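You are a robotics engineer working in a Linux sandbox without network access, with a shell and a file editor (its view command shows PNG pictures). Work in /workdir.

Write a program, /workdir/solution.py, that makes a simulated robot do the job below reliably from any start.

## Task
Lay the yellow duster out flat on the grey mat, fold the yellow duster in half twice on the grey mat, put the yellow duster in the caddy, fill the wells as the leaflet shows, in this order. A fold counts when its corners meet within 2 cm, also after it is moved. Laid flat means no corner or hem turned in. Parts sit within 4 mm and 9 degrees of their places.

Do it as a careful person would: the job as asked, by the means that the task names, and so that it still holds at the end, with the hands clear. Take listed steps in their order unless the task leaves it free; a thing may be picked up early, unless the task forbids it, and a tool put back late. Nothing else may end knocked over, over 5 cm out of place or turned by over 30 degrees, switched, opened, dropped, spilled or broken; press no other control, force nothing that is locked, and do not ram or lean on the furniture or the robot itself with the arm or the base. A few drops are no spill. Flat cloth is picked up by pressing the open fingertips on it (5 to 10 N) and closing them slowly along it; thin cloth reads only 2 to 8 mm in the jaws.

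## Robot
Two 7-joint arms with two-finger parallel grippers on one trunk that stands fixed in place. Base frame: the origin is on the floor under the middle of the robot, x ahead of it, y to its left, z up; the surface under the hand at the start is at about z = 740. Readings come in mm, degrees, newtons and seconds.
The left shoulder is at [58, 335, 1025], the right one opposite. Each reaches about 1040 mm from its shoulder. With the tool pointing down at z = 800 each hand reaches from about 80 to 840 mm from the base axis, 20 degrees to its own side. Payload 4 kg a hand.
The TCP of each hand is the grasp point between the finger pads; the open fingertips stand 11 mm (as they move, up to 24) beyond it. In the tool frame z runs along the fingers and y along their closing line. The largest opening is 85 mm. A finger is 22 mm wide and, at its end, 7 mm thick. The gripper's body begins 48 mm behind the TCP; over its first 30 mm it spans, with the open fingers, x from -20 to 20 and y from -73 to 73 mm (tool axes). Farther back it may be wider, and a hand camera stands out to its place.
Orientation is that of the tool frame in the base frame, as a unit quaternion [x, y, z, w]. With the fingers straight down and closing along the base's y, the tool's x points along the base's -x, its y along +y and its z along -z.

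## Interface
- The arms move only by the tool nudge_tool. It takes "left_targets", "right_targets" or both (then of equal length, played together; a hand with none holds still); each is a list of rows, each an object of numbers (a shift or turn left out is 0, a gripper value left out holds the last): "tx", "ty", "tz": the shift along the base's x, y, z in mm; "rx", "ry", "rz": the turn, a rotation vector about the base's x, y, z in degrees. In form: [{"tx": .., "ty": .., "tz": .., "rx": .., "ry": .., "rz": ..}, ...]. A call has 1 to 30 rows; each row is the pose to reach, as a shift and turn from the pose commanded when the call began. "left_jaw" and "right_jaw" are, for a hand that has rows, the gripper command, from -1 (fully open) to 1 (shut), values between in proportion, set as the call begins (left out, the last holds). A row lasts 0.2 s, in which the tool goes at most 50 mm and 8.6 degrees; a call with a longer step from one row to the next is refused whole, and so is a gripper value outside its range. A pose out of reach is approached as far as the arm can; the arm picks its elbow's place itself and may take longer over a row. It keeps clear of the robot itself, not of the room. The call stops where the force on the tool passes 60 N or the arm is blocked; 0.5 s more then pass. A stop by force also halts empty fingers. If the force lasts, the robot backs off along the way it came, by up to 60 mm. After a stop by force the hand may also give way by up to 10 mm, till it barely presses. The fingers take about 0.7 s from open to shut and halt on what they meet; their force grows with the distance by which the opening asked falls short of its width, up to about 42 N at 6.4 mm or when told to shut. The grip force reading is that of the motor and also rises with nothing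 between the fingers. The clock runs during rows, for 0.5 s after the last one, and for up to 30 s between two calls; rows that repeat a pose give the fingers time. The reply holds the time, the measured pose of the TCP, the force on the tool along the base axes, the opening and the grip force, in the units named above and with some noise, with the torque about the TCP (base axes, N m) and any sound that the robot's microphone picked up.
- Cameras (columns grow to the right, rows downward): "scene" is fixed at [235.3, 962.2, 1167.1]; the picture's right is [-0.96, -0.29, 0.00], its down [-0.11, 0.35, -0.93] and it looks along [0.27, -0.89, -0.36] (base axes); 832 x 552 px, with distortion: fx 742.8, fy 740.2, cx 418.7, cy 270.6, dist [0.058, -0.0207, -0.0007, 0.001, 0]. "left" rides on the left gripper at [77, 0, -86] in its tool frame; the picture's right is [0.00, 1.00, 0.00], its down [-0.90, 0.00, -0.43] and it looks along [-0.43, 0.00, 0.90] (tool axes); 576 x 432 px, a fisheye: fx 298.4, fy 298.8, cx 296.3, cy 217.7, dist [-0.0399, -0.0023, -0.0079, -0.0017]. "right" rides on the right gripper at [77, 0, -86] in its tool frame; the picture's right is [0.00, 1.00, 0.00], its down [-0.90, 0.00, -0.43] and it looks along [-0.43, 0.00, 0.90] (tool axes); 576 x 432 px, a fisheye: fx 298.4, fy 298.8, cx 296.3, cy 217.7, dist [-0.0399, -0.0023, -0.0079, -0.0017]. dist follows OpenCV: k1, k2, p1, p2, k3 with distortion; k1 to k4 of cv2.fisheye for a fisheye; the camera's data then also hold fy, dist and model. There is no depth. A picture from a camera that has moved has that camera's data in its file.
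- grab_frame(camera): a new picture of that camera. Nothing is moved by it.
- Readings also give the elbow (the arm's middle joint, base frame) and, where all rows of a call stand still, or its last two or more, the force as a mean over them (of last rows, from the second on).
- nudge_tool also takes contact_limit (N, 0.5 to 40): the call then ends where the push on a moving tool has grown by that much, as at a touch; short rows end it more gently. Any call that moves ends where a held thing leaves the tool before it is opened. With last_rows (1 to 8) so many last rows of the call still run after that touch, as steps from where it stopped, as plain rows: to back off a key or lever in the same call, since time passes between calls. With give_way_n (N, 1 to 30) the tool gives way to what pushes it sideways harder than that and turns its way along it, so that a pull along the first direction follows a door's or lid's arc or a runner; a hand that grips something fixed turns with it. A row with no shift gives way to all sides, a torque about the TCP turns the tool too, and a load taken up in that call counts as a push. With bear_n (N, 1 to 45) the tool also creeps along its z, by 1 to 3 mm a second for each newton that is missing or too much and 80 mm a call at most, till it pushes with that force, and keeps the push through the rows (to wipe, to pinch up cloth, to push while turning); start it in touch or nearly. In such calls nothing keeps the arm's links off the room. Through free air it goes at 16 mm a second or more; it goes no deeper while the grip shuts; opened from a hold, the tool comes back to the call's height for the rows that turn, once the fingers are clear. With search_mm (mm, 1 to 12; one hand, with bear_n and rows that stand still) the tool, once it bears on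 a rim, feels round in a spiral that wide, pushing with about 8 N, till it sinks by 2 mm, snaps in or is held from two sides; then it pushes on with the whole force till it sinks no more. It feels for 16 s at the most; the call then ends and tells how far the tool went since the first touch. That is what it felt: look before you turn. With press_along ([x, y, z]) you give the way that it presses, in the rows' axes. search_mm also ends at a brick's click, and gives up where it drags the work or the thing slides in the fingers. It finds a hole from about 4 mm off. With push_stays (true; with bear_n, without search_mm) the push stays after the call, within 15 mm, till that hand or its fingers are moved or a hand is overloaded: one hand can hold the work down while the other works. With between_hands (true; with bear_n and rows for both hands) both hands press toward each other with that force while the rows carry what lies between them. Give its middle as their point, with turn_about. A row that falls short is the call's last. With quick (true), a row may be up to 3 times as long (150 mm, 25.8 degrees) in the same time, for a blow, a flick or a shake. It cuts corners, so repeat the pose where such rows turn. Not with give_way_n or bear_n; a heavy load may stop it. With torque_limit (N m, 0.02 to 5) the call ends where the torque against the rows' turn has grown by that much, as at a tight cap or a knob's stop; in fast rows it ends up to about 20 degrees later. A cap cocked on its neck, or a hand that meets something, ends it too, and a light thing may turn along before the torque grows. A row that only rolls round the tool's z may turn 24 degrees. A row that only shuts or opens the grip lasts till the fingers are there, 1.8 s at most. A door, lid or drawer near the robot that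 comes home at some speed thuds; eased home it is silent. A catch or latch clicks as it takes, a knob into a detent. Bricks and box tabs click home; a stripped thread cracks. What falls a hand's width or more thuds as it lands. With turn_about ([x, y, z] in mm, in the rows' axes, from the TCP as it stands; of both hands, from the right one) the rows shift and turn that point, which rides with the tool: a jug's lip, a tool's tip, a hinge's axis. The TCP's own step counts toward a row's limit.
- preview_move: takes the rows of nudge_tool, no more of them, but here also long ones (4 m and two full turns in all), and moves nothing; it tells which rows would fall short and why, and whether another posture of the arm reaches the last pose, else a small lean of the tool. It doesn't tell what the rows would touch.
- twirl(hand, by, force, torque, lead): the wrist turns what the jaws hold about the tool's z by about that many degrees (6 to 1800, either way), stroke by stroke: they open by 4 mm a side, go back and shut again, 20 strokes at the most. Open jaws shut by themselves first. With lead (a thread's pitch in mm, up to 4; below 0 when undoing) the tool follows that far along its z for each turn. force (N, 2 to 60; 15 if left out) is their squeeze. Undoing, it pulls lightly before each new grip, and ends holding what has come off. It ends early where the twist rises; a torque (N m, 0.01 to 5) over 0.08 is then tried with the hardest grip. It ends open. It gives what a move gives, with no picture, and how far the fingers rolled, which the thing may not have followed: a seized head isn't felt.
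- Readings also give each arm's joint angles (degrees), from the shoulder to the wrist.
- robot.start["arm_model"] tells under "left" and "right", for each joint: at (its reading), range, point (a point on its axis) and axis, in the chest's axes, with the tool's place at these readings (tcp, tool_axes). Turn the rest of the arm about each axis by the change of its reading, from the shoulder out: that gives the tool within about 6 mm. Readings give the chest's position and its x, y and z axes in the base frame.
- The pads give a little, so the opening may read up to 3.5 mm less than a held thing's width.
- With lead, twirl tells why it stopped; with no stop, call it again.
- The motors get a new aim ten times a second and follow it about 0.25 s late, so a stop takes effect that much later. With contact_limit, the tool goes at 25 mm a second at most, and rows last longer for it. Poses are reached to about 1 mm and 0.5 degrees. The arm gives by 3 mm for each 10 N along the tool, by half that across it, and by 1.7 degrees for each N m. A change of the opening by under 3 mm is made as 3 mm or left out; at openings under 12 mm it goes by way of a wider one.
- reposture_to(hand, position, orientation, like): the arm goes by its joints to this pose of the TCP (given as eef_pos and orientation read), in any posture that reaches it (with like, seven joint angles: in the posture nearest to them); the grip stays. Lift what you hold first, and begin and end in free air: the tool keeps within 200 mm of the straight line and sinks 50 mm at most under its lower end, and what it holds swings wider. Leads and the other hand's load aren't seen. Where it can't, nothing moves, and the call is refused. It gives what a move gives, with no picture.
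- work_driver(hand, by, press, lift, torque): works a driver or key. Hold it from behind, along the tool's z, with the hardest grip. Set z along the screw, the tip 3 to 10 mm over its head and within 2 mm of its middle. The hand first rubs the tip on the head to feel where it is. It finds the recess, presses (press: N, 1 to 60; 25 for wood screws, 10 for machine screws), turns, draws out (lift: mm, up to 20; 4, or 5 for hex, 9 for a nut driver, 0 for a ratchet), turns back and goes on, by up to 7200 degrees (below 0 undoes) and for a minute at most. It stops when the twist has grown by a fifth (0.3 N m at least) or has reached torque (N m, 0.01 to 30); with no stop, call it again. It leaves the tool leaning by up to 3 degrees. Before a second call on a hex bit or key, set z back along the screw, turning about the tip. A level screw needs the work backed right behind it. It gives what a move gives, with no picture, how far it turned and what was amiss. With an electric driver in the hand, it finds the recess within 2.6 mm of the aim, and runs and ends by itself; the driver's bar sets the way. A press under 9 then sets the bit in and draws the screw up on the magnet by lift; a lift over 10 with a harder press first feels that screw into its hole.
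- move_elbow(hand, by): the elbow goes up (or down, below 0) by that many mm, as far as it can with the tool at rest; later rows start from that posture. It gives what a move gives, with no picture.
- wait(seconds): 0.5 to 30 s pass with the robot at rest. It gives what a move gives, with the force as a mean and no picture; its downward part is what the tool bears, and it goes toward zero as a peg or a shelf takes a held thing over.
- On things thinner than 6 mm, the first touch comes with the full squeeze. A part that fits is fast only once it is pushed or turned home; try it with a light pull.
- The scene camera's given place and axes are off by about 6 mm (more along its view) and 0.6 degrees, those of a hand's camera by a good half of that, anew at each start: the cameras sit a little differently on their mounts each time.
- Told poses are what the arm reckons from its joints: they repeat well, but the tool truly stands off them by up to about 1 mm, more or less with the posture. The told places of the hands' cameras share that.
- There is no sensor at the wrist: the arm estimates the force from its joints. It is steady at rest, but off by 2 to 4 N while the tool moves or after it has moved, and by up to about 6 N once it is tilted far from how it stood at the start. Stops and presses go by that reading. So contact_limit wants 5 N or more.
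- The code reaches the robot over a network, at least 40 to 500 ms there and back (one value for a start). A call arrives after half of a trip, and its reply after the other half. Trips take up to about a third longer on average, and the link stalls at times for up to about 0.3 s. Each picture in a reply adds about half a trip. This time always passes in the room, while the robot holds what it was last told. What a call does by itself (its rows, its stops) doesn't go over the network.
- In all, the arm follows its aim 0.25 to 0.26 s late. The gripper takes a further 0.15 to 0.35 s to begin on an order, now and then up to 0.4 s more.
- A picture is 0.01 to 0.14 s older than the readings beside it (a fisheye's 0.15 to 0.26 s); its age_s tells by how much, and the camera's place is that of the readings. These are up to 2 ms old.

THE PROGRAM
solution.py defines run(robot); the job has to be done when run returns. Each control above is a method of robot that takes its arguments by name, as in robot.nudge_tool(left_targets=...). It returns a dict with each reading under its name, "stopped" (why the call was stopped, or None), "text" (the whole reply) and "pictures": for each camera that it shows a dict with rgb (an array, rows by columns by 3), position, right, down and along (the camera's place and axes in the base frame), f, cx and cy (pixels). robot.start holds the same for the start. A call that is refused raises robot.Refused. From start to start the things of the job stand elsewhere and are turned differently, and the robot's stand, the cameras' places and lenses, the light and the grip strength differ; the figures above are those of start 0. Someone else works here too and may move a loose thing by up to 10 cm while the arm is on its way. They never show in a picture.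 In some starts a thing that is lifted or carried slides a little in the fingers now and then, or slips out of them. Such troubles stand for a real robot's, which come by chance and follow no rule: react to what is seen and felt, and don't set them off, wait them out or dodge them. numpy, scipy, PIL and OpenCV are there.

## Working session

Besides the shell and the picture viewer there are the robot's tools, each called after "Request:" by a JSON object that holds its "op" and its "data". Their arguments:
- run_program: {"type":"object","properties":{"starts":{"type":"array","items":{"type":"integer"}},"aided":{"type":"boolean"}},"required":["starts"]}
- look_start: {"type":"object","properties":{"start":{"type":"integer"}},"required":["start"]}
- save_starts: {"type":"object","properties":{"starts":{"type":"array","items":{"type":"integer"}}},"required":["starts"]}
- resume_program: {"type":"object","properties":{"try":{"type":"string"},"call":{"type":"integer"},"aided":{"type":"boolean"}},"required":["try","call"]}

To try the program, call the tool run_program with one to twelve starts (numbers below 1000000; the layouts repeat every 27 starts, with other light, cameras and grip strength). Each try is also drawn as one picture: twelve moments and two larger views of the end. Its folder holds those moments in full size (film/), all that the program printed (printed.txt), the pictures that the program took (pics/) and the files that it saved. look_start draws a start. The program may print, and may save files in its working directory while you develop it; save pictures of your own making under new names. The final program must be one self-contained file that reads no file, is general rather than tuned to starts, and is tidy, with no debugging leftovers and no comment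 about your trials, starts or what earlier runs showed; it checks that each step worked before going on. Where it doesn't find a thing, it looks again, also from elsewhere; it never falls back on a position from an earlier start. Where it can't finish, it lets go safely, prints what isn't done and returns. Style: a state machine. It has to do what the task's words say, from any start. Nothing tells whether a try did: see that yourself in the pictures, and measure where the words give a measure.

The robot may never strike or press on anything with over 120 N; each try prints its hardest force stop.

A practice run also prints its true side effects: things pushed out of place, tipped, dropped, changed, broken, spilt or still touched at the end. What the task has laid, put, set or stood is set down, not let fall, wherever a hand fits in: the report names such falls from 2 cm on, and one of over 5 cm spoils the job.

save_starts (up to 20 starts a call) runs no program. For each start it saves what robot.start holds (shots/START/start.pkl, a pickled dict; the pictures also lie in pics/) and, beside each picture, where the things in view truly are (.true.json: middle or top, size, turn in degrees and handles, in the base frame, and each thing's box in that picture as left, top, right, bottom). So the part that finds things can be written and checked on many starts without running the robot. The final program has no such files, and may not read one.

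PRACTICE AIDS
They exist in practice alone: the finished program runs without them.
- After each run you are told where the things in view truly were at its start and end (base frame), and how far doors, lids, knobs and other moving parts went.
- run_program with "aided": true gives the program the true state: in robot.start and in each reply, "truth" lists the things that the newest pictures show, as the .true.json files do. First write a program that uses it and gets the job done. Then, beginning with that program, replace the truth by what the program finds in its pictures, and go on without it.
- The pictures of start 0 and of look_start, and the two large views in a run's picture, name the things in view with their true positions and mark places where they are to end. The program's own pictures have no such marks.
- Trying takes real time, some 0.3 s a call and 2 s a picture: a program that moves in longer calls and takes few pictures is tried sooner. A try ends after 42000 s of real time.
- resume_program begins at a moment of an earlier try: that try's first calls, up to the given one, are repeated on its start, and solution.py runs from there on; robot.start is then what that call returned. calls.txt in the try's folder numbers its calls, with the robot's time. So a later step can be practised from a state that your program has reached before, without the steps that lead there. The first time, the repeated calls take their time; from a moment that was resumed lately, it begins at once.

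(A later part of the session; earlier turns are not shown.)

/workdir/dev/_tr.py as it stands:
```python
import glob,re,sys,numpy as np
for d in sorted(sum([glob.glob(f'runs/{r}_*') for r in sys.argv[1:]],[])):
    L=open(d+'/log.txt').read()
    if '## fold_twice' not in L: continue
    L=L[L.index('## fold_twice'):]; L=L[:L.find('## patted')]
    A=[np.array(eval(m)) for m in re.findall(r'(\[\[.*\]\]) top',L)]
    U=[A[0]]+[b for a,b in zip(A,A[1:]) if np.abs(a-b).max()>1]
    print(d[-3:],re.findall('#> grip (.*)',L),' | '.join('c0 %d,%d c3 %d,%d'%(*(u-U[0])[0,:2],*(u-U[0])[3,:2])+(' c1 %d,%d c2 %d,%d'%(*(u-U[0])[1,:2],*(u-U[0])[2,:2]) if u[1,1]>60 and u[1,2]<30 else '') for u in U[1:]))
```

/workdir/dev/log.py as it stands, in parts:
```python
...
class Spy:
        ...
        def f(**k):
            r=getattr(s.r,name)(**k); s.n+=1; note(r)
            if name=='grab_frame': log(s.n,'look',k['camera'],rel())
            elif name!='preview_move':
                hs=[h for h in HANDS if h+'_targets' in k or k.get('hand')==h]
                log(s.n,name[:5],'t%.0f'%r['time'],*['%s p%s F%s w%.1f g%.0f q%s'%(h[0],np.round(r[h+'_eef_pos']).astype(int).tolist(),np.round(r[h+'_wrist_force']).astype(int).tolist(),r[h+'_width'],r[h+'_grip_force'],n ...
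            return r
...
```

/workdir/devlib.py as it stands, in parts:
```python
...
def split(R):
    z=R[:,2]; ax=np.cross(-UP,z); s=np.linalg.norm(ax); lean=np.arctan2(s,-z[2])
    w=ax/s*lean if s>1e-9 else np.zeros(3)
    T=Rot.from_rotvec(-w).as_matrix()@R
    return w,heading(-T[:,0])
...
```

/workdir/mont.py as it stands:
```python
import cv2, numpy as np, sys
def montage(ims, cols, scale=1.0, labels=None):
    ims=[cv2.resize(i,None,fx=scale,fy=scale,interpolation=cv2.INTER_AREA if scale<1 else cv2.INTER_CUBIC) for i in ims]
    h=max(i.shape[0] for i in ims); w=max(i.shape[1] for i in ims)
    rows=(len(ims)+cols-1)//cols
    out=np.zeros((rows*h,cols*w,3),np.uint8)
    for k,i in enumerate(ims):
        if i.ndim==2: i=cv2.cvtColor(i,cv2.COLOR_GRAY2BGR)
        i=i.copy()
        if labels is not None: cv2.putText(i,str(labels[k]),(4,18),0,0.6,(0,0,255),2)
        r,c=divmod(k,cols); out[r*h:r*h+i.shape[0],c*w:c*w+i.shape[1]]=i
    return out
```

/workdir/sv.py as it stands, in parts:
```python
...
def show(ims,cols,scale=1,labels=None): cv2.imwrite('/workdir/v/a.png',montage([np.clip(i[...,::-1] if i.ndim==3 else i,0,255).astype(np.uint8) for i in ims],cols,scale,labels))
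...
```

Request:
{"op": "run_program", "data": {"starts": [418,423,401,414,432,438,446,449,453,454,443,458], "aided": true}}

```text
start 418: the program ran to its end; ended at 429 s after 209 calls; force stops 0; side effects: none; picture: runs/115_start418/film.png
truly, at the start (base frame, mm): yellow duster middle [786.0, -355.0, 740.0], its own corners [[957.0, -493.0, 739.0], [924.0, -192.0, 742.0], [622.0, -225.0, 741.0], [667.0, -493.0, 704.0]], 100% lying open; grey mat top [592.0, -7.0, 744.0], turned -94.0 degrees; caddy top [560.0, 335.0, 746.0], turned -90.0 degrees; caddy middle [609.0, 335.0, 755.0], turned -90.0 degrees; silver paint bottle middle [532.0, 494.0, 783.0], turned 15.0 degrees; gold paint bottle middle [662.0, 578.0, 783.0], turned 151.0 degrees; black paint bottle middle [592.0, 584.0, 783.0], turned -35.0 degrees; white glue bottle middle [680.0, 496.0, 792.0], turned -94.0 degrees; red paint dauber middle [523.0, 599.0, 776.0], turned 41.0 degrees; blue paint dauber middle [754.0, 498.0, 751.0], turned 88.0 degrees; green paint dauber middle [609.0, 486.0, 776.0], turned 121.0 degrees; orange paint dauber middle [455.0, 556.0, 776.0], turned -38.0 degrees; bottle board middle [577.0, 536.0, 743.0], turned -94.0 degrees; grey mat middle [592.0, -7.0, 742.0], turned -94.0 degrees
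truly, at the end (base frame, mm): yellow duster middle [563.0, 343.0, 750.0], its own corners [[640.0, 269.0, 748.0], [632.0, 270.0, 749.0], [630.0, 277.0, 758.0], [634.0, 274.0, 747.0]], 26% lying open; grey mat top [592.0, -7.0, 744.0], turned -94.0 degrees; caddy top [560.0, 335.0, 746.0], turned -90.0 degrees; caddy middle [609.0, 335.0, 755.0], turned -90.0 degrees; silver paint bottle middle [532.0, 494.0, 783.0], turned 15.0 degrees; gold paint bottle middle [662.0, 578.0, 783.0], turned 151.0 degrees; black paint bottle middle [592.0, 584.0, 783.0], turned -35.0 degrees; white glue bottle middle [680.0, 496.0, 792.0], turned -94.0 degrees; red paint dauber middle [523.0, 599.0, 776.0], turned 41.0 degrees; blue paint dauber middle [754.0, 498.0, 751.0], turned 88.0 degrees; green paint dauber middle [609.0, 486.0, 776.0], turned 121.0 degrees; orange paint dauber middle [455.0, 556.0, 776.0], turned -38.0 degrees; bottle board middle [577.0, 536.0, 743.0], turned -94.0 degrees; caddy leaflet middle [924.0, 304.0, 873.0], turned -92.0 degrees; grey mat middle [592.0, -7.0, 742.0], turned -94.0 degrees

start 423: the program ran to its end; ended at 339 s after 182 calls; force stops 0; side effects: none; picture: runs/115_start423/film.png
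truly, at the start (base frame, mm): yellow duster middle [758.0, -410.0, 741.0], its own corners [[964.0, -493.0, 741.0], [844.0, -215.0, 742.0], [563.0, -330.0, 741.0], [687.0, -599.0, 760.0]], 100% lying open; grey mat top [533.0, -101.0, 744.0], turned -90.0 degrees; caddy top [504.0, 211.0, 746.0], turned -87.0 degrees; caddy middle [553.0, 214.0, 755.0], turned -87.0 degrees; silver paint bottle middle [551.0, 393.0, 783.0], turned -1.0 degrees; gold paint bottle middle [638.0, 469.0, 783.0], turned 7.0 degrees; black paint bottle middle [491.0, 468.0, 783.0], turned 94.0 degrees; white glue bottle middle [620.0, 376.0, 792.0], turned -90.0 degrees; red paint dauber middle [536.0, 446.0, 776.0], turned -110.0 degrees; blue paint dauber middle [432.0, 436.0, 776.0], turned -72.0 degrees; green paint dauber middle [698.0, 368.0, 751.0], turned 93.0 degrees; orange paint dauber middle [379.0, 495.0, 770.0], turned -16.0 degrees; bottle board middle [515.0, 409.0, 743.0], turned -90.0 degrees; grey mat middle [533.0, -101.0, 742.0], turned -90.0 degrees; caddy leaflet middle [854.0, 270.0, 873.0], turned -92.0 degrees
truly, at the end (base frame, mm): yellow duster middle [504.0, 216.0, 749.0], its own corners [[580.0, 139.0, 747.0], [575.0, 148.0, 749.0], [573.0, 150.0, 760.0], [574.0, 147.0, 747.0]], 27% lying open; grey mat top [533.0, -101.0, 744.0], turned -90.0 degrees; caddy top [504.0, 211.0, 746.0], turned -87.0 degrees; caddy middle [553.0, 214.0, 755.0], turned -87.0 degrees; silver paint bottle middle [551.0, 393.0, 783.0], turned -1.0 degrees; gold paint bottle middle [638.0, 469.0, 783.0], turned 7.0 degrees; black paint bottle middle [491.0, 468.0, 783.0], turned 94.0 degrees; white glue bottle middle [620.0, 376.0, 792.0], turned -90.0 degrees; red paint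 dauber middle [536.0, 446.0, 776.0], turned -110.0 degrees; blue paint dauber middle [432.0, 436.0, 776.0], turned -72.0 degrees; green paint dauber middle [698.0, 368.0, 751.0], turned 93.0 degrees; orange paint dauber middle [379.0, 495.0, 770.0], turned -16.0 degrees; bottle board middle [515.0, 409.0, 743.0], turned -90.0 degrees; caddy leaflet middle [854.0, 270.0, 873.0], turned -92.0 degrees; grey mat middle [533.0, -101.0, 742.0], turned -90.0 degrees

start 401: the program ran to its end; ended at 339 s after 160 calls; force stops 0; side effects: none; picture: runs/115_start401/film.png
truly, at the start (base frame, mm): yellow duster middle [632.0, -336.0, 740.0], its own corners [[802.0, -477.0, 741.0], [772.0, -176.0, 742.0], [470.0, -201.0, 741.0], [502.0, -495.0, 728.0]], 100% lying open; grey mat top [445.0, 0.0, 744.0], turned -89.0 degrees; caddy top [367.0, 320.0, 746.0], turned -94.0 degrees; caddy middle [416.0, 316.0, 755.0], turned -94.0 degrees; silver paint bottle middle [545.0, 493.0, 783.0], turned 55.0 degrees; gold paint bottle middle [580.0, 569.0, 783.0], turned 25.0 degrees; black paint bottle middle [492.0, 583.0, 783.0], turned 63.0 degrees; white glue bottle middle [335.0, 591.0, 792.0], turned -34.0 degrees; red paint dauber middle [499.0, 516.0, 776.0], turned -180.0 degrees; blue paint dauber middle [430.0, 622.0, 751.0], turned 176.0 degrees; green paint dauber middle [397.0, 551.0, 776.0], turned 179.0 degrees; orange paint dauber middle [272.0, 530.0, 770.0], turned -174.0 degrees; grey mat middle [445.0, 0.0, 742.0], turned -89.0 degrees; bottle board middle [438.0, 525.0, 743.0], turned -95.0 degrees; caddy leaflet middle [766.0, 309.0, 873.0], turned -94.0 degrees
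truly, at the end (base frame, mm): yellow duster middle [367.0, 323.0, 749.0], its own corners [[433.0, 237.0, 747.0], [433.0, 246.0, 749.0], [428.0, 248.0, 757.0], [429.0, 248.0, 747.0]], 27% lying open; grey mat top [445.0, 0.0, 744.0], turned -89.0 degrees; caddy top [367.0, 320.0, 746.0], turned -94.0 degrees; caddy middle [416.0, 316.0, 755.0], turned -94.0 degrees; silver paint bottle middle [545.0, 493.0, 783.0], turned 55.0 degrees; gold paint bottle middle [580.0, 569.0, 783.0], turned 25.0 degrees; black paint bottle middle [492.0, 583.0, 783.0], turned 63.0 degrees; white glue bottle middle [335.0, 591.0, 792.0], turned -34.0 degrees; red paint dauber middle [499.0, 516.0, 776.0], turned -180.0 degrees; blue paint dauber middle [430.0, 622.0, 751.0], turned 176.0 degrees; green paint dauber middle [397.0, 551.0, 776.0], turned 179.0 degrees; orange paint dauber middle [272.0, 530.0, 770.0], turned -174.0 degrees; bottle board middle [438.0, 525.0, 743.0], turned -95.0 degrees; caddy leaflet middle [766.0, 309.0, 873.0], turned -94.0 degrees; grey mat middle [445.0, 0.0, 742.0], turned -89.0 degrees

start 414: the program ran to its end; ended at 356 s after 179 calls; force stops 0; side effects: none; picture: runs/115_start414/film.png
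truly, at the start (base frame, mm): yellow duster middle [714.0, -508.0, 741.0], its own corners [[901.0, -626.0, 741.0], [831.0, -332.0, 742.0], [535.0, -398.0, 741.0], [627.0, -639.0, 768.0]], 100% lying open; grey mat top [588.0, -142.0, 744.0], turned -90.0 degrees; caddy top [539.0, 159.0, 746.0], turned -90.0 degrees; caddy middle [588.0, 159.0, 755.0], turned -90.0 degrees; silver paint bottle middle [627.0, 378.0, 783.0], turned 75.0 degrees; gold paint bottle middle [518.0, 357.0, 783.0], turned -142.0 degrees; black paint bottle middle [614.0, 430.0, 783.0], turned 176.0 degrees; white glue bottle middle [695.0, 343.0, 792.0], turned 29.0 degrees; red paint dauber middle [422.0, 399.0, 751.0], turned 85.0 degrees; blue paint dauber middle [469.0, 442.0, 776.0], turned 94.0 degrees; green paint dauber middle [737.0, 434.0, 770.0], turned 46.0 degrees; orange paint dauber middle [625.0, 327.0, 776.0], turned -13.0 degrees; grey mat middle [588.0, -142.0, 742.0], turned -90.0 degrees; bottle board middle [598.0, 376.0, 743.0], turned -99.0 degrees
truly, at the end (base frame, mm): yellow duster middle [536.0, 165.0, 749.0], its own corners [[610.0, 87.0, 748.0], [603.0, 92.0, 750.0], [605.0, 98.0, 759.0], [605.0, 95.0, 747.0]], 27% lying open; grey mat top [588.0, -142.0, 744.0], turned -90.0 degrees; caddy top [539.0, 159.0, 746.0], turned -90.0 degrees; caddy middle [588.0, 159.0, 755.0], turned -90.0 degrees; silver paint bottle middle [627.0, 378.0, 783.0], turned 75.0 degrees; gold paint bottle middle [518.0, 357.0, 783.0], turned -142.0 degrees; black paint bottle middle [614.0, 430.0, 783.0], turned 176.0 degrees; white glue bottle middle [695.0, 343.0, 792.0], turned 29.0 degrees; red paint dauber middle [422.0, 399.0, 751.0], turned 85.0 degrees; blue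 paint dauber middle [469.0, 442.0, 776.0], turned 94.0 degrees; green paint dauber middle [737.0, 434.0, 770.0], turned 46.0 degrees; orange paint dauber middle [625.0, 327.0, 776.0], turned -13.0 degrees; bottle board middle [598.0, 376.0, 743.0], turned -99.0 degrees; caddy leaflet middle [903.0, 185.0, 873.0], turned -90.0 degrees; grey mat middle [588.0, -142.0, 742.0], turned -90.0 degrees

start 432: the program ran to its end; ended at 369 s after 197 calls; force stops 1, the hardest at 116 N; side effects: none; picture: runs/115_start432/film.png
truly, at the start (base frame, mm): yellow duster middle [739.0, -464.0, 741.0], its own corners [[927.0, -582.0, 741.0], [858.0, -287.0, 742.0], [562.0, -350.0, 744.0], [630.0, -644.0, 738.0]], 100% lying open; grey mat top [545.0, -169.0, 744.0], turned -91.0 degrees; caddy top [466.0, 158.0, 746.0], turned -89.0 degrees; caddy middle [515.0, 159.0, 755.0], turned -89.0 degrees; silver paint bottle middle [384.0, 324.0, 783.0], turned 54.0 degrees; gold paint bottle middle [563.0, 388.0, 783.0], turned -92.0 degrees; black paint bottle middle [565.0, 322.0, 783.0], turned 179.0 degrees; white glue bottle middle [426.0, 380.0, 792.0], turned -155.0 degrees; red paint dauber middle [505.0, 299.0, 776.0], turned -138.0 degrees; blue paint dauber middle [513.0, 457.0, 751.0], turned 176.0 degrees; green paint dauber middle [411.0, 445.0, 770.0], turned -172.0 degrees; orange paint dauber middle [483.0, 378.0, 776.0], turned -108.0 degrees; grey mat middle [545.0, -169.0, 742.0], turned -91.0 degrees; bottle board middle [523.0, 361.0, 743.0], turned -93.0 degrees
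truly, at the end (base frame, mm): yellow duster middle [464.0, 163.0, 749.0], its own corners [[534.0, 83.0, 747.0], [536.0, 91.0, 749.0], [531.0, 94.0, 760.0], [533.0, 93.0, 747.0]], 27% lying open; grey mat top [545.0, -169.0, 744.0], turned -91.0 degrees; caddy top [466.0, 158.0, 746.0], turned -89.0 degrees; caddy middle [515.0, 159.0, 755.0], turned -89.0 degrees; silver paint bottle middle [384.0, 324.0, 783.0], turned 54.0 degrees; gold paint bottle middle [563.0, 388.0, 783.0], turned -92.0 degrees; black paint bottle middle [565.0, 322.0, 783.0], turned 179.0 degrees; white glue bottle middle [426.0, 380.0, 792.0], turned -155.0 degrees; red paint dauber middle [505.0, 299.0, 776.0], turned -138.0 degrees; blue paint dauber middle [513.0, 457.0, 751.0], turned 176.0 degrees; green paint dauber middle [411.0, 445.0, 770.0], turned -172.0 degrees; orange paint dauber middle [483.0, 378.0, 776.0], turned -108.0 degrees; bottle board middle [523.0, 361.0, 743.0], turned -93.0 degrees; grey mat middle [545.0, -169.0, 742.0], turned -91.0 degrees; caddy leaflet middle [871.0, 126.0, 873.0], turned -99.0 degrees

start 438: the program ran to its end; ended at 340 s after 185 calls; force stops 0; side effects: none; picture: runs/115_start438/film.png
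truly, at the start (base frame, mm): yellow duster middle [724.0, -471.0, 740.0], its own corners [[910.0, -592.0, 741.0], [846.0, -296.0, 742.0], [548.0, -355.0, 741.0], [613.0, -649.0, 736.0]], 100% lying open; grey mat top [541.0, -152.0, 744.0], turned -87.0 degrees; caddy top [467.0, 170.0, 746.0], turned -92.0 degrees; caddy middle [516.0, 168.0, 755.0], turned -92.0 degrees; silver paint bottle middle [371.0, 411.0, 755.0], turned -93.0 degrees; gold paint bottle middle [651.0, 418.0, 783.0], turned -175.0 degrees; black paint bottle middle [549.0, 432.0, 783.0], turned -51.0 degrees; white glue bottle middle [650.0, 322.0, 792.0], turned 84.0 degrees; red paint dauber middle [376.0, 324.0, 751.0], turned -91.0 degrees; blue paint dauber middle [602.0, 330.0, 776.0], turned 96.0 degrees; green paint dauber middle [472.0, 345.0, 776.0], turned 34.0 degrees; orange paint dauber middle [459.0, 411.0, 776.0], turned 13.0 degrees; bottle board middle [560.0, 376.0, 743.0], turned -93.0 degrees; grey mat middle [541.0, -152.0, 742.0], turned -87.0 degrees; caddy leaflet middle [874.0, 185.0, 873.0], turned -94.0 degrees
truly, at the end (base frame, mm): yellow duster middle [464.0, 177.0, 749.0], its own corners [[532.0, 93.0, 747.0], [531.0, 102.0, 748.0], [529.0, 104.0, 760.0], [529.0, 104.0, 747.0]], 26% lying open; grey mat top [542.0, -152.0, 744.0], turned -87.0 degrees; caddy top [467.0, 170.0, 746.0], turned -92.0 degrees; caddy middle [516.0, 168.0, 755.0], turned -92.0 degrees; silver paint bottle middle [371.0, 411.0, 755.0], turned -93.0 degrees; gold paint bottle middle [651.0, 418.0, 783.0], turned -175.0 degrees; black paint bottle middle [549.0, 432.0, 783.0], turned -51.0 degrees; white glue bottle middle [650.0, 322.0, 792.0], turned 84.0 degrees; red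 paint dauber middle [376.0, 324.0, 751.0], turned -91.0 degrees; blue paint dauber middle [602.0, 330.0, 776.0], turned 96.0 degrees; green paint dauber middle [472.0, 345.0, 776.0], turned 34.0 degrees; orange paint dauber middle [459.0, 411.0, 776.0], turned 13.0 degrees; bottle board middle [560.0, 376.0, 743.0], turned -93.0 degrees; grey mat middle [542.0, -152.0, 742.0], turned -87.0 degrees; caddy leaflet middle [874.0, 185.0, 873.0], turned -94.0 degrees

start 446: the program ran to its end; ended at 390 s after 202 calls; force stops 0; side effects: none; picture: runs/115_start446/film.png
truly, at the start (base frame, mm): yellow duster middle [827.0, -425.0, 741.0], its own corners [[1011.0, -545.0, 741.0], [949.0, -252.0, 742.0], [652.0, -308.0, 741.0], [714.0, -597.0, 732.0]], 100% lying open; grey mat top [641.0, -110.0, 744.0], turned -87.0 degrees; caddy top [577.0, 206.0, 746.0], turned -90.0 degrees; caddy middle [626.0, 207.0, 755.0], turned -90.0 degrees; silver paint bottle middle [556.0, 330.0, 773.0], turned 21.0 degrees; gold paint bottle middle [720.0, 382.0, 783.0], turned -38.0 degrees; black paint bottle middle [487.0, 478.0, 783.0], turned 78.0 degrees; white glue bottle middle [847.0, 419.0, 757.0], turned 83.0 degrees; red paint dauber middle [684.0, 515.0, 751.0], turned 179.0 degrees; blue paint dauber middle [531.0, 432.0, 776.0], turned -104.0 degrees; green paint dauber middle [641.0, 515.0, 751.0], turned 1.0 degrees; orange paint dauber middle [612.0, 366.0, 776.0], turned -115.0 degrees; grey mat middle [641.0, -110.0, 742.0], turned -87.0 degrees
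truly, at the end (base frame, mm): yellow duster middle [573.0, 213.0, 749.0], its own corners [[645.0, 130.0, 747.0], [639.0, 141.0, 755.0], [622.0, 137.0, 755.0], [645.0, 145.0, 747.0]], 27% lying open; grey mat top [641.0, -110.0, 744.0], turned -87.0 degrees; caddy top [577.0, 206.0, 746.0], turned -90.0 degrees; caddy middle [626.0, 207.0, 755.0], turned -90.0 degrees; silver paint bottle middle [556.0, 329.0, 774.0], turned 21.0 degrees; gold paint bottle middle [720.0, 382.0, 783.0], turned -38.0 degrees; black paint bottle middle [487.0, 478.0, 783.0], turned 78.0 degrees; white glue bottle middle [847.0, 419.0, 757.0], turned 83.0 degrees; red paint dauber middle [684.0, 515.0, 751.0], turned 179.0 degrees; blue paint dauber middle [531.0, 432.0, 776.0], turned -104.0 degrees; green paint dauber middle [641.0, 515.0, 751.0], turned 1.0 degrees; orange paint dauber middle [612.0, 366.0, 776.0], turned -115.0 degrees; bottle board middle [630.0, 420.0, 743.0], turned -90.0 degrees; grey mat middle [641.0, -110.0, 742.0], turned -87.0 degrees; caddy leaflet middle [976.0, 243.0, 873.0], turned -97.0 degrees

start 449: the program ran to its end; ended at 354 s after 182 calls; force stops 0; side effects: none; picture: runs/115_start449/film.png
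truly, at the start (base frame, mm): yellow duster middle [662.0, -500.0, 741.0], its own corners [[869.0, -579.0, 741.0], [741.0, -304.0, 742.0], [465.0, -428.0, 741.0], [604.0, -600.0, 746.0]], 100% lying open; grey mat top [495.0, -170.0, 744.0], turned -88.0 degrees; caddy top [431.0, 170.0, 746.0], turned -90.0 degrees; caddy middle [480.0, 170.0, 755.0], turned -90.0 degrees; silver paint bottle middle [516.0, 360.0, 783.0], turned -82.0 degrees; gold paint bottle middle [576.0, 432.0, 783.0], turned -82.0 degrees; black paint bottle middle [488.0, 415.0, 783.0], turned 65.0 degrees; white glue bottle middle [672.0, 373.0, 757.0], turned -59.0 degrees; red paint dauber middle [415.0, 364.0, 776.0], turned -47.0 degrees; blue paint dauber middle [368.0, 405.0, 776.0], turned -82.0 degrees; green paint dauber middle [338.0, 359.0, 776.0], turned -118.0 degrees; orange paint dauber middle [382.0, 318.0, 776.0], turned -78.0 degrees; grey mat middle [495.0, -170.0, 742.0], turned -88.0 degrees; bottle board middle [477.0, 387.0, 743.0], turned -82.0 degrees; caddy leaflet middle [803.0, 181.0, 873.0], turned -88.0 degrees
truly, at the end (base frame, mm): yellow duster middle [429.0, 170.0, 750.0], its own corners [[497.0, 89.0, 747.0], [492.0, 87.0, 747.0], [489.0, 89.0, 754.0], [496.0, 106.0, 747.0]], 26% lying open; grey mat top [496.0, -170.0, 744.0], turned -88.0 degrees; caddy top [431.0, 170.0, 746.0], turned -90.0 degrees; caddy middle [480.0, 170.0, 755.0], turned -90.0 degrees; silver paint bottle middle [516.0, 360.0, 783.0], turned -82.0 degrees; gold paint bottle middle [576.0, 432.0, 783.0], turned -82.0 degrees; black paint bottle middle [488.0, 415.0, 783.0], turned 65.0 degrees; white glue bottle middle [672.0, 373.0, 757.0], turned -59.0 degrees; red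 paint dauber middle [415.0, 364.0, 776.0], turned -47.0 degrees; blue paint dauber middle [368.0, 405.0, 776.0], turned -82.0 degrees; green paint dauber middle [338.0, 359.0, 776.0], turned -118.0 degrees; orange paint dauber middle [382.0, 318.0, 776.0], turned -78.0 degrees; bottle board middle [477.0, 387.0, 743.0], turned -82.0 degrees; caddy leaflet middle [803.0, 181.0, 873.0], turned -88.0 degrees; grey mat middle [496.0, -170.0, 742.0], turned -88.0 degrees

start 453: the program ran to its end; ended at 373 s after 197 calls; force stops 0; side effects: none; picture: runs/115_start453/film.png
truly, at the start (base frame, mm): yellow duster middle [807.0, -435.0, 741.0], its own corners [[990.0, -553.0, 741.0], [924.0, -257.0, 742.0], [629.0, -328.0, 741.0], [709.0, -598.0, 719.0]], 100% lying open; grey mat top [588.0, -125.0, 744.0], turned -89.0 degrees; caddy top [518.0, 210.0, 746.0], turned -88.0 degrees; caddy middle [567.0, 211.0, 755.0], turned -88.0 degrees; silver paint bottle middle [618.0, 361.0, 783.0], turned -133.0 degrees; gold paint bottle middle [736.0, 431.0, 777.0], turned 92.0 degrees; black paint bottle middle [607.0, 417.0, 783.0], turned -161.0 degrees; white glue bottle middle [710.0, 378.0, 792.0], turned -159.0 degrees; red paint dauber middle [569.0, 523.0, 751.0], turned 3.0 degrees; blue paint dauber middle [564.0, 462.0, 776.0], turned -2.0 degrees; green paint dauber middle [445.0, 383.0, 776.0], turned 34.0 degrees; orange paint dauber middle [490.0, 330.0, 768.0], turned -102.0 degrees; bottle board middle [568.0, 420.0, 743.0], turned -90.0 degrees; grey mat middle [588.0, -125.0, 742.0], turned -89.0 degrees
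truly, at the end (base frame, mm): yellow duster middle [517.0, 214.0, 749.0], its own corners [[590.0, 135.0, 747.0], [586.0, 145.0, 749.0], [584.0, 144.0, 758.0], [582.0, 141.0, 747.0]], 26% lying open; grey mat top [588.0, -125.0, 744.0], turned -89.0 degrees; caddy top [518.0, 210.0, 746.0], turned -88.0 degrees; caddy middle [567.0, 211.0, 755.0], turned -88.0 degrees; silver paint bottle middle [618.0, 361.0, 783.0], turned -133.0 degrees; gold paint bottle middle [736.0, 431.0, 777.0], turned 92.0 degrees; black paint bottle middle [607.0, 417.0, 783.0], turned -161.0 degrees; white glue bottle middle [710.0, 378.0, 792.0], turned -159.0 degrees; red paint dauber middle [569.0, 523.0, 751.0], turned 3.0 degrees; blue paint dauber middle [564.0, 462.0, 776.0], turned -2.0 degrees; green paint dauber middle [445.0, 383.0, 776.0], turned 34.0 degrees; orange paint dauber middle [490.0, 330.0, 768.0], turned -102.0 degrees; bottle board middle [568.0, 420.0, 743.0], turned -90.0 degrees; grey mat middle [588.0, -125.0, 742.0], turned -89.0 degrees; caddy leaflet middle [917.0, 253.0, 873.0], turned -97.0 degrees

start 454: the program ran to its end; ended at 318 s after 164 calls; force stops 1, the hardest at 74 N; side effects: none; picture: runs/115_start454/film.png
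truly, at the start (base frame, mm): yellow duster middle [771.0, -455.0, 740.0], its own corners [[966.0, -560.0, 741.0], [877.0, -271.0, 742.0], [585.0, -356.0, 741.0], [685.0, -599.0, 763.0]], 100% lying open; grey mat top [595.0, -124.0, 744.0], turned -86.0 degrees; caddy top [528.0, 214.0, 746.0], turned -88.0 degrees; caddy middle [577.0, 216.0, 755.0], turned -88.0 degrees; silver paint bottle middle [631.0, 457.0, 783.0], turned 150.0 degrees; gold paint bottle middle [711.0, 434.0, 783.0], turned -167.0 degrees; black paint bottle middle [493.0, 527.0, 755.0], turned 178.0 degrees; white glue bottle middle [606.0, 376.0, 792.0], turned 28.0 degrees; red paint dauber middle [496.0, 361.0, 776.0], turned 30.0 degrees; blue paint dauber middle [699.0, 525.0, 751.0], turned 178.0 degrees; green paint dauber middle [453.0, 441.0, 776.0], turned 150.0 degrees; orange paint dauber middle [720.0, 377.0, 776.0], turned -115.0 degrees; grey mat middle [595.0, -124.0, 742.0], turned -86.0 degrees; bottle board middle [587.0, 419.0, 743.0], turned -88.0 degrees; caddy leaflet middle [917.0, 267.0, 873.0], turned -95.0 degrees
truly, at the end (base frame, mm): yellow duster middle [525.0, 219.0, 749.0], its own corners [[599.0, 142.0, 748.0], [597.0, 150.0, 749.0], [593.0, 151.0, 761.0], [593.0, 150.0, 747.0]], 26% lying open; grey mat top [595.0, -124.0, 744.0], turned -86.0 degrees; caddy top [528.0, 214.0, 746.0], turned -88.0 degrees; caddy middle [577.0, 216.0, 755.0], turned -88.0 degrees; silver paint bottle middle [631.0, 457.0, 783.0], turned 150.0 degrees; gold paint bottle middle [711.0, 434.0, 783.0], turned -167.0 degrees; black paint bottle middle [493.0, 527.0, 755.0], turned 178.0 degrees; white glue bottle middle [606.0, 376.0, 792.0], turned 28.0 degrees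; red paint dauber middle [496.0, 361.0, 776.0], turned 30.0 degrees; blue paint dauber middle [699.0, 525.0, 751.0], turned 178.0 degrees; green paint dauber middle [453.0, 441.0, 776.0], turned 150.0 degrees; orange paint dauber middle [720.0, 377.0, 776.0], turned -115.0 degrees; bottle board middle [587.0, 419.0, 743.0], turned -88.0 degrees; caddy leaflet middle [917.0, 267.0, 873.0], turned -95.0 degrees; grey mat middle [595.0, -124.0, 742.0], turned -86.0 degrees

start 443: the program ran to its end; ended at 343 s after 187 calls; force stops 0; side effects: none; picture: runs/115_start443/film.png
truly, at the start (base frame, mm): yellow duster middle [735.0, -456.0, 741.0], its own corners [[940.0, -537.0, 741.0], [815.0, -262.0, 742.0], [538.0, -385.0, 741.0], [680.0, -541.0, 749.0]], 98% lying open; grey mat top [595.0, -101.0, 744.0], turned -86.0 degrees; caddy top [531.0, 220.0, 746.0], turned -90.0 degrees; caddy middle [580.0, 220.0, 755.0], turned -90.0 degrees; silver paint bottle middle [399.0, 395.0, 755.0], turned -94.0 degrees; gold paint bottle middle [690.0, 476.0, 783.0], turned -159.0 degrees; black paint bottle middle [716.0, 368.0, 783.0], turned -123.0 degrees; white glue bottle middle [648.0, 557.0, 757.0], turned -7.0 degrees; red paint dauber middle [423.0, 445.0, 770.0], turned -60.0 degrees; blue paint dauber middle [628.0, 443.0, 776.0], turned 170.0 degrees; green paint dauber middle [520.0, 338.0, 769.0], turned 103.0 degrees; orange paint dauber middle [580.0, 337.0, 770.0], turned 56.0 degrees; grey mat middle [595.0, -101.0, 742.0], turned -86.0 degrees; bottle board middle [595.0, 421.0, 743.0], turned -93.0 degrees; caddy leaflet middle [908.0, 171.0, 873.0], turned -87.0 degrees
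truly, at the end (base frame, mm): yellow duster middle [529.0, 224.0, 749.0], its own corners [[601.0, 142.0, 747.0], [593.0, 149.0, 749.0], [592.0, 152.0, 759.0], [593.0, 149.0, 747.0]], 27% lying open; grey mat top [595.0, -101.0, 744.0], turned -86.0 degrees; caddy top [531.0, 220.0, 746.0], turned -90.0 degrees; caddy middle [580.0, 220.0, 755.0], turned -90.0 degrees; silver paint bottle middle [399.0, 395.0, 755.0], turned -94.0 degrees; gold paint bottle middle [690.0, 476.0, 783.0], turned -159.0 degrees; black paint bottle middle [716.0, 368.0, 783.0], turned -123.0 degrees; white glue bottle middle [648.0, 557.0, 757.0], turned -7.0 degrees; red paint dauber middle [423.0, 445.0, 770.0], turned -60.0 degrees; blue paint dauber middle [628.0, 443.0, 776.0], turned 170.0 degrees; green paint dauber middle [518.0, 338.0, 769.0], turned 106.0 degrees; orange paint dauber middle [580.0, 337.0, 770.0], turned 56.0 degrees; bottle board middle [595.0, 421.0, 743.0], turned -93.0 degrees; caddy leaflet middle [908.0, 171.0, 873.0], turned -87.0 degrees; grey mat middle [595.0, -101.0, 742.0], turned -86.0 degrees

start 458: the program ran to its end; ended at 333 s after 181 calls; force stops 0; side effects: none; picture: runs/115_start458/film.png
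truly, at the start (base frame, mm): yellow duster middle [759.0, -430.0, 741.0], its own corners [[909.0, -593.0, 740.0], [921.0, -291.0, 742.0], [618.0, -273.0, 745.0], [606.0, -575.0, 741.0]], 100% lying open; grey mat top [544.0, -118.0, 744.0], turned -92.0 degrees; caddy top [467.0, 214.0, 746.0], turned -93.0 degrees; caddy middle [516.0, 212.0, 755.0], turned -93.0 degrees; silver paint bottle middle [574.0, 425.0, 783.0], turned 177.0 degrees; gold paint bottle middle [643.0, 483.0, 783.0], turned 122.0 degrees; black paint bottle middle [526.0, 419.0, 783.0], turned 74.0 degrees; white glue bottle middle [647.0, 400.0, 792.0], turned -121.0 degrees; red paint dauber middle [443.0, 482.0, 776.0], turned -163.0 degrees; blue paint dauber middle [548.0, 344.0, 751.0], turned -176.0 degrees; green paint dauber middle [390.0, 426.0, 776.0], turned -105.0 degrees; orange paint dauber middle [547.0, 488.0, 776.0], turned 114.0 degrees; bottle board middle [515.0, 438.0, 743.0], turned -88.0 degrees; grey mat middle [544.0, -118.0, 742.0], turned -92.0 degrees; caddy leaflet middle [869.0, 203.0, 873.0], turned -91.0 degrees
truly, at the end (base frame, mm): yellow duster middle [468.0, 218.0, 749.0], its own corners [[534.0, 135.0, 747.0], [535.0, 144.0, 748.0], [533.0, 146.0, 759.0], [531.0, 141.0, 747.0]], 26% lying open; grey mat top [544.0, -118.0, 744.0], turned -91.0 degrees; caddy top [467.0, 214.0, 746.0], turned -93.0 degrees; caddy middle [516.0, 212.0, 755.0], turned -93.0 degrees; silver paint bottle middle [574.0, 425.0, 783.0], turned 177.0 degrees; gold paint bottle middle [643.0, 483.0, 783.0], turned 122.0 degrees; black paint bottle middle [526.0, 419.0, 783.0], turned 74.0 degrees; white glue bottle middle [647.0, 400.0, 792.0], turned -121.0 degrees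; red paint dauber middle [443.0, 483.0, 776.0], turned -163.0 degrees; blue paint dauber middle [548.0, 344.0, 751.0], turned -177.0 degrees; green paint dauber middle [390.0, 426.0, 776.0], turned -105.0 degrees; orange paint dauber middle [547.0, 488.0, 776.0], turned 114.0 degrees; bottle board middle [515.0, 438.0, 743.0], turned -88.0 degrees; caddy leaflet middle [869.0, 203.0, 873.0], turned -91.0 degrees; grey mat middle [544.0, -118.0, 742.0], turned -91.0 degrees
```

```bash
cd /workdir; ./f3.sh 115 | cut -c1-250; python dev/_tr.py 115 | cut -c1-150; grep -h "#> pin" runs/115_*/log.txt | tr '\n' ' '
```

```text
401  |   3,-15   2, -4 w3.3 3.7 |   3,-16   5,-13   2, -6 z16 =18 |   3,-16   5,-14   1,-13 z 9 =16 |   3,-16   5,-14   1,-13 z 9 =16 |   4,-11   4, -2  -1,  0 z10 =15
414  |   3, -5  -2, -6 w3.9 2.4 |   4,-10  -3,-10   0,  4 z21 =25 |   4,-12  -3,-13  -1, -7 z 7 =13 |   4,-12  -3,-13  -1, -7 z 7 =13 |   5, -8  -2, -3   0,  3 z12 =16
418  |   1, -4  -1, -1 w2.4 2.8 2.8 2.4 |   3, -6  -4,-13  -6,  3 z17 =21 |   3, -6  -3,-14  -5, -5 z12 =15 |   3, -6  -3,-14  -5, -5 z12 =15 |   7, -5  -1, -5  -4,  2 z11 =16
423  |   1,-10   2, -4 w3.6 2.7 |   2,-13  -3, -7  -5,  0 z19 =24 |   2,-13  -3, -9  -5, -8 z10 =13 |   2,-13  -3, -9  -5, -8 z10 =13 |   6, -8   1,  1  -1,  3 z13 =18
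432  |  -4,-13   2, -3 w3.6 2.9 |  -3,-15   0,-12  -2, -4 z18 =21 |  -3,-15   1,-14  -3,-12 z10 =15 |  -3,-15   1,-14  -3,-12 z10 =15 |   1,-10   3, -2  -2,  1 z13 =17
438  |   1,-10   0, -6 w3.2 2.4 |   1,-13   2,-10   1, -3 z16 =18 |   1,-13   3,-11   1, -9 z11 =14 |   1,-13   3,-11   1, -9 z11 =14 |   2,-11   2, -2   0,  0 z13 =17
443  |   6,-11   1, -6 w4.3 2.7 |   8,-15   3,-14   2, -6 z16 =19 |   8,-15   2,-15   2,-14 z 8 =17 |   8,-15   2,-15   2,-14 z 8 =17 |   7, -7   0,  0  -1,  3 z12 =17
446  |  -1,-20  23,-18 w2.9 10.4 2.1 |  -1,-20  -7,-11 -31,-15 z15 =37 |  -1,-21  -7,-12 -30,-22 z 3 =37 |  -1,-21  -7,-12 -30,-22 z 3 =37 |  -1,-15  -6, -4 -23, -7 z 8 =25
449  |  -3,-19   1, -4 w3.2 2.6 |  -2,-22  -5,-20  -4, -7 z19 =24 |  -2,-22  -5,-21  -4,-16 z 7 =22 |  -2,-22  -5,-21  -4,-16 z 7 =22 |   1,-17  -4,-19  -7,-17 z 7 =19
453  |   6, -4  -1, -5 w3.2 2.3 |   7, -7   3, -4   3,  1 z17 =18 |   7, -8   4, -6   2, -6 z10 =11 |   7, -8   4, -6   2, -6 z10 =11 |   8, -6   4,  4   2,  3 z11 =15
454  |   1,-16   3, -6 w3.2 2.8 |   2,-17   2,-15   0,-12 z12 =17 |   1,-18   1,-16  -3,-17 z 9 =19 |   1,-18   1,-16  -3,-17 z 9 =19 |   5, -8   4,  0   0,  1 z14 =16
458  |   2,-10   1, -5 w3.3 3.6 |   2,-11   0, -7   1,  1 z19 =22 |   2,-12   3, -9   2, -7 z11 =13 |   2,-12   3, -9   2, -7 z11 =13 |   4, -6   4,  3   2,  5 z12 =16
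401 ['3.3'] c0 0,0 c3 0,0 c1 -12,-7 c2 -20,-2 | c0 0,-1 c3 0,0 | c0 0,-1 c3 0,0
414 ['3.9'] c0 1,0 c3 0,-1 c1 -17,-8 c2 -21,-5 | c0 1,-6 c3 0,-1 | c0 1,-6 c3 1,-1
418 ['2.4', '2.8', '2.8'] c0 0,0 c3 0,0 c1 -21,-8 c2 -31,-12 | c0 0,0 c3 1,0 c1 -22,-6 c2 -28,-8 | c0 1,1 c3 1,0 c1 -24,-7 c2 -24,-3 | c0 3,-2 c3 1,0 
423 ['3.6'] c0 0,-1 c3 0,-1 c1 -17,-10 c2 -24,-7 | c0 1,-3 c3 0,0 | c0 1,-3 c3 0,0
432 ['3.6'] c0 1,0 c3 1,0 c1 -15,-3 c2 -20,1 | c0 2,-2 c3 1,0 | c0 2,-2 c3 1,0
438 ['3.2'] c0 0,0 c3 1,0 c1 -14,-4 c2 -20,-1 | c0 1,-3 c3 1,0 | c0 1,-3 c3 1,0
443 ['4.3'] c0 0,0 c3 1,0 c1 -17,-5 c2 -20,-3 | c0 3,-4 c3 1,0 | c0 3,-4 c3 1,0
446 ['2.9', '10.4'] c0 1,0 c3 1,0 c1 -19,-5 c2 -33,-13 | c0 1,0 c3 1,0 c1 -23,-7 c2 -28,-10 | c0 1,0 c3 1,0 | c0 1,0 c3 1,0
449 ['3.2'] c0 0,-1 c3 1,0 c1 -10,-6 c2 -19,1 | c0 2,-3 c3 1,0 | c0 2,-3 c3 1,0
453 ['3.2'] c0 1,-1 c3 0,-1 c1 -13,-8 c2 -19,-4 | c0 1,-4 c3 0,-1 | c0 1,-4 c3 0,-1
454 ['3.2'] c0 0,0 c3 -1,-1 c1 -19,-7 c2 -27,-5 | c0 0,-2 c3 -1,-1 | c0 0,-2 c3 -1,-1
458 ['3.3'] c0 0,0 c3 0,-1 c1 -25,-4 c2 -20,-2 | c0 0,-2 c3 0,-1 | c0 0,-2 c3 0,-1
#> pin [-4. -3.  8.] #> pin [-1. -2.  6.] #> pin [-1. -2.  6.] #> pin [-2. -2.  6.] #> pin [-2. -2.  8.] #> pin [ 0. -2.  7.] #> pin [-3. -0.  7.] #> pin [0. 0. 6.] #> pin [-0.  0.  8.] #> pin [-2.  0.  7.] #> pin [-3. -0.  7.] #> pin [-1. -0.  6.] #> pin [-2. -1.  6.] #> pin [-2.  0.  7.] #> pin [-1. -2.  7.] 
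```

```bash
cd /workdir && for s in 432 454; do echo == $s; grep -n -B4 -A3 "stopped" runs/115_start$s/log.txt | cut -c1-330; done; echo == 446; awk '/## check_strip/{f=1} /## fold_twice/{f=0} f' runs/115_start446/log.txt | grep "##\|#>" | cut -c1-130
```

```text
== 432
173-149 look left [[-1, -162, 2], [-6, 136, 1], [-13, 143, 1], [3, -149, 1]] top 21 open 0.48
174-#> pin [-3. -0.  7.]
175-#> grip 3.6
176-150 nudge t276 r p[523, -279, 795] F[0, 0, 0] w0.0 g19 q[-5, 41, -17, 101, 16, 40, 50]  
177:151 nudge t279 r p[458, -598, 962] F[0, 4, -1] w0.0 g18 q[-42, 28, -13, 86, 7, 66, 78] stopped in row 11 (right hand): the force on the tool passed its limit at 116 N (the readings are from after the stop); the commanded pose is now the measured one 
178-152 nudge t285 l p[460, -262, 820] F[1, 0, 0] w3.6 g23 q[58, 69, 11, 30, -12, 80, -51]  
179-153 nudge t287 l p[458, -279, 798] F[0, 2, 0] w3.6 g24 q[58, 71, 10, 29, -12, 77, -52]  
180-154 nudge t288 l p[459, -281, 798] F[0, 0, 0] w43.6 g0 q[57, 70, 9, 32, -13, 74, -50]  
== 454
136-118 look left [[-11, -158, 2], [-29, 134, 1], [-40, 142, 1], [-13, -143, 2]] top 24 open 0.47
137-#> pin [-2.  0.  7.]
138-#> grip 3.2
139-119 nudge t226 r p[565, -231, 796] F[-1, -2, 0] w0.0 g25 q[2, 45, -14, 91, 14, 46, 48]  
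140:120 nudge t229 r p[545, -546, 960] F[1, -1, 1] w0.0 g26 q[-31, 35, -12, 75, 7, 71, 73] stopped in row 11 (right hand): the force on the tool passed its limit at 74 N (the readings are from after the stop); the commanded pose is now the measured one 
141-121 nudge t236 l p[504, -222, 820] F[-1, 0, 1] w3.2 g32 q[54, 70, 13, 28, -12, 83, -52]  
142-122 nudge t237 l p[506, -237, 798] F[-2, -1, 0] w3.2 g32 q[53, 70, 12, 31, -14, 77, -50]  
143-123 nudge t239 l p[506, -242, 798] F[0, -1, 1] w44.4 g0 q[54, 71, 12, 29, -14, 77, -51]  
== 446
## check_strip 112 [[-22, -157, 1], [-23, 142, 1], [-46, 160, 1], [-21, -137, 1]] top 15 open 0.53
#> strip 0 -1 1
```

```bash
cd /workdir && python - <<'E'
from sv import *
import glob
ims=[]
for s in (432,454):
    fs=sorted(glob.glob(f'runs/115_start{s}/film/*')); print([f.split('/')[-1] for f in fs])
    ims+=[cv2.resize(cv2.imread(f)[...,::-1],(780,520)) for f in fs[7:9]]
show(ims,2)
E
grep -h "^15[01] \|^11[89] \|^120 " runs/115_start432/calls.txt | cut -c1-300; for s in 449 438 414; do grep -A3 "#> grip" runs/115_start$s/log.txt | head -4 | cut -c1-120; done
```

```text
['00_0s.png', '01_23s.png', '02_49s.png', '03_66s.png', '04_95s.png', '05_117s.png', '06_147s.png', '07_174s.png', '08_216s.png', '09_257s.png', '10_324s.png', '11_369s.png']
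['00_0s.png', '01_23s.png', '02_43s.png', '03_63s.png', '04_89s.png', '05_106s.png', '06_130s.png', '07_159s.png', '08_195s.png', '09_236s.png', '10_281s.png', '11_318s.png']
118 225.4 s grab_frame
119 229.9 s nudge_tool
120 231.0 s nudge_tool
150 275.9 s nudge_tool
151 278.7 s nudge_tool
#> grip 3.2
127 nudge t245 r p[482, -280, 797] F[0, 0, 0] w0.0 g29 q[-5, 37, -16, 109, 17, 36, 48]  
128 nudge t248 r p[437, -595, 959] F[-2, 0, 1] w0.0 g30 q[-44, 26, -13, 90, 6, 64, 84] stopped in row 11 (right hand): t
129 nudge t255 l p[418, -270, 820] F[0, 0, 1] w3.2 g36 q[62, 69, 11, 29, -10, 84, -59]  
#> grip 3.2
138 nudge t248 r p[528, -256, 796] F[0, 0, 0] w0.0 g26 q[-1, 42, -16, 99, 16, 41, 48]  
139 nudge t251 r p[486, -596, 964] F[0, 2, 0] w0.0 g26 q[-40, 31, -12, 81, 7, 69, 80]  
140 nudge t258 l p[463, -247, 820] F[0, 0, 2] w3.2 g32 q[59, 68, 18, 32, -18, 81, -53]  
#> grip 3.9
135 nudge t265 r p[562, -244, 795] F[0, 0, 0] w0.0 g36 q[1, 45, -13, 92, 13, 45, 50]  
136 nudge t268 r p[505, -583, 964] F[0, 0, 0] w0.0 g36 q[-35, 32, -9, 79, 5, 70, 75]  
137 nudge t275 l p[501, -234, 819] F[0, 0, -1] w3.3 g45 q[53, 70, 9, 28, -10, 81, -48]  
```

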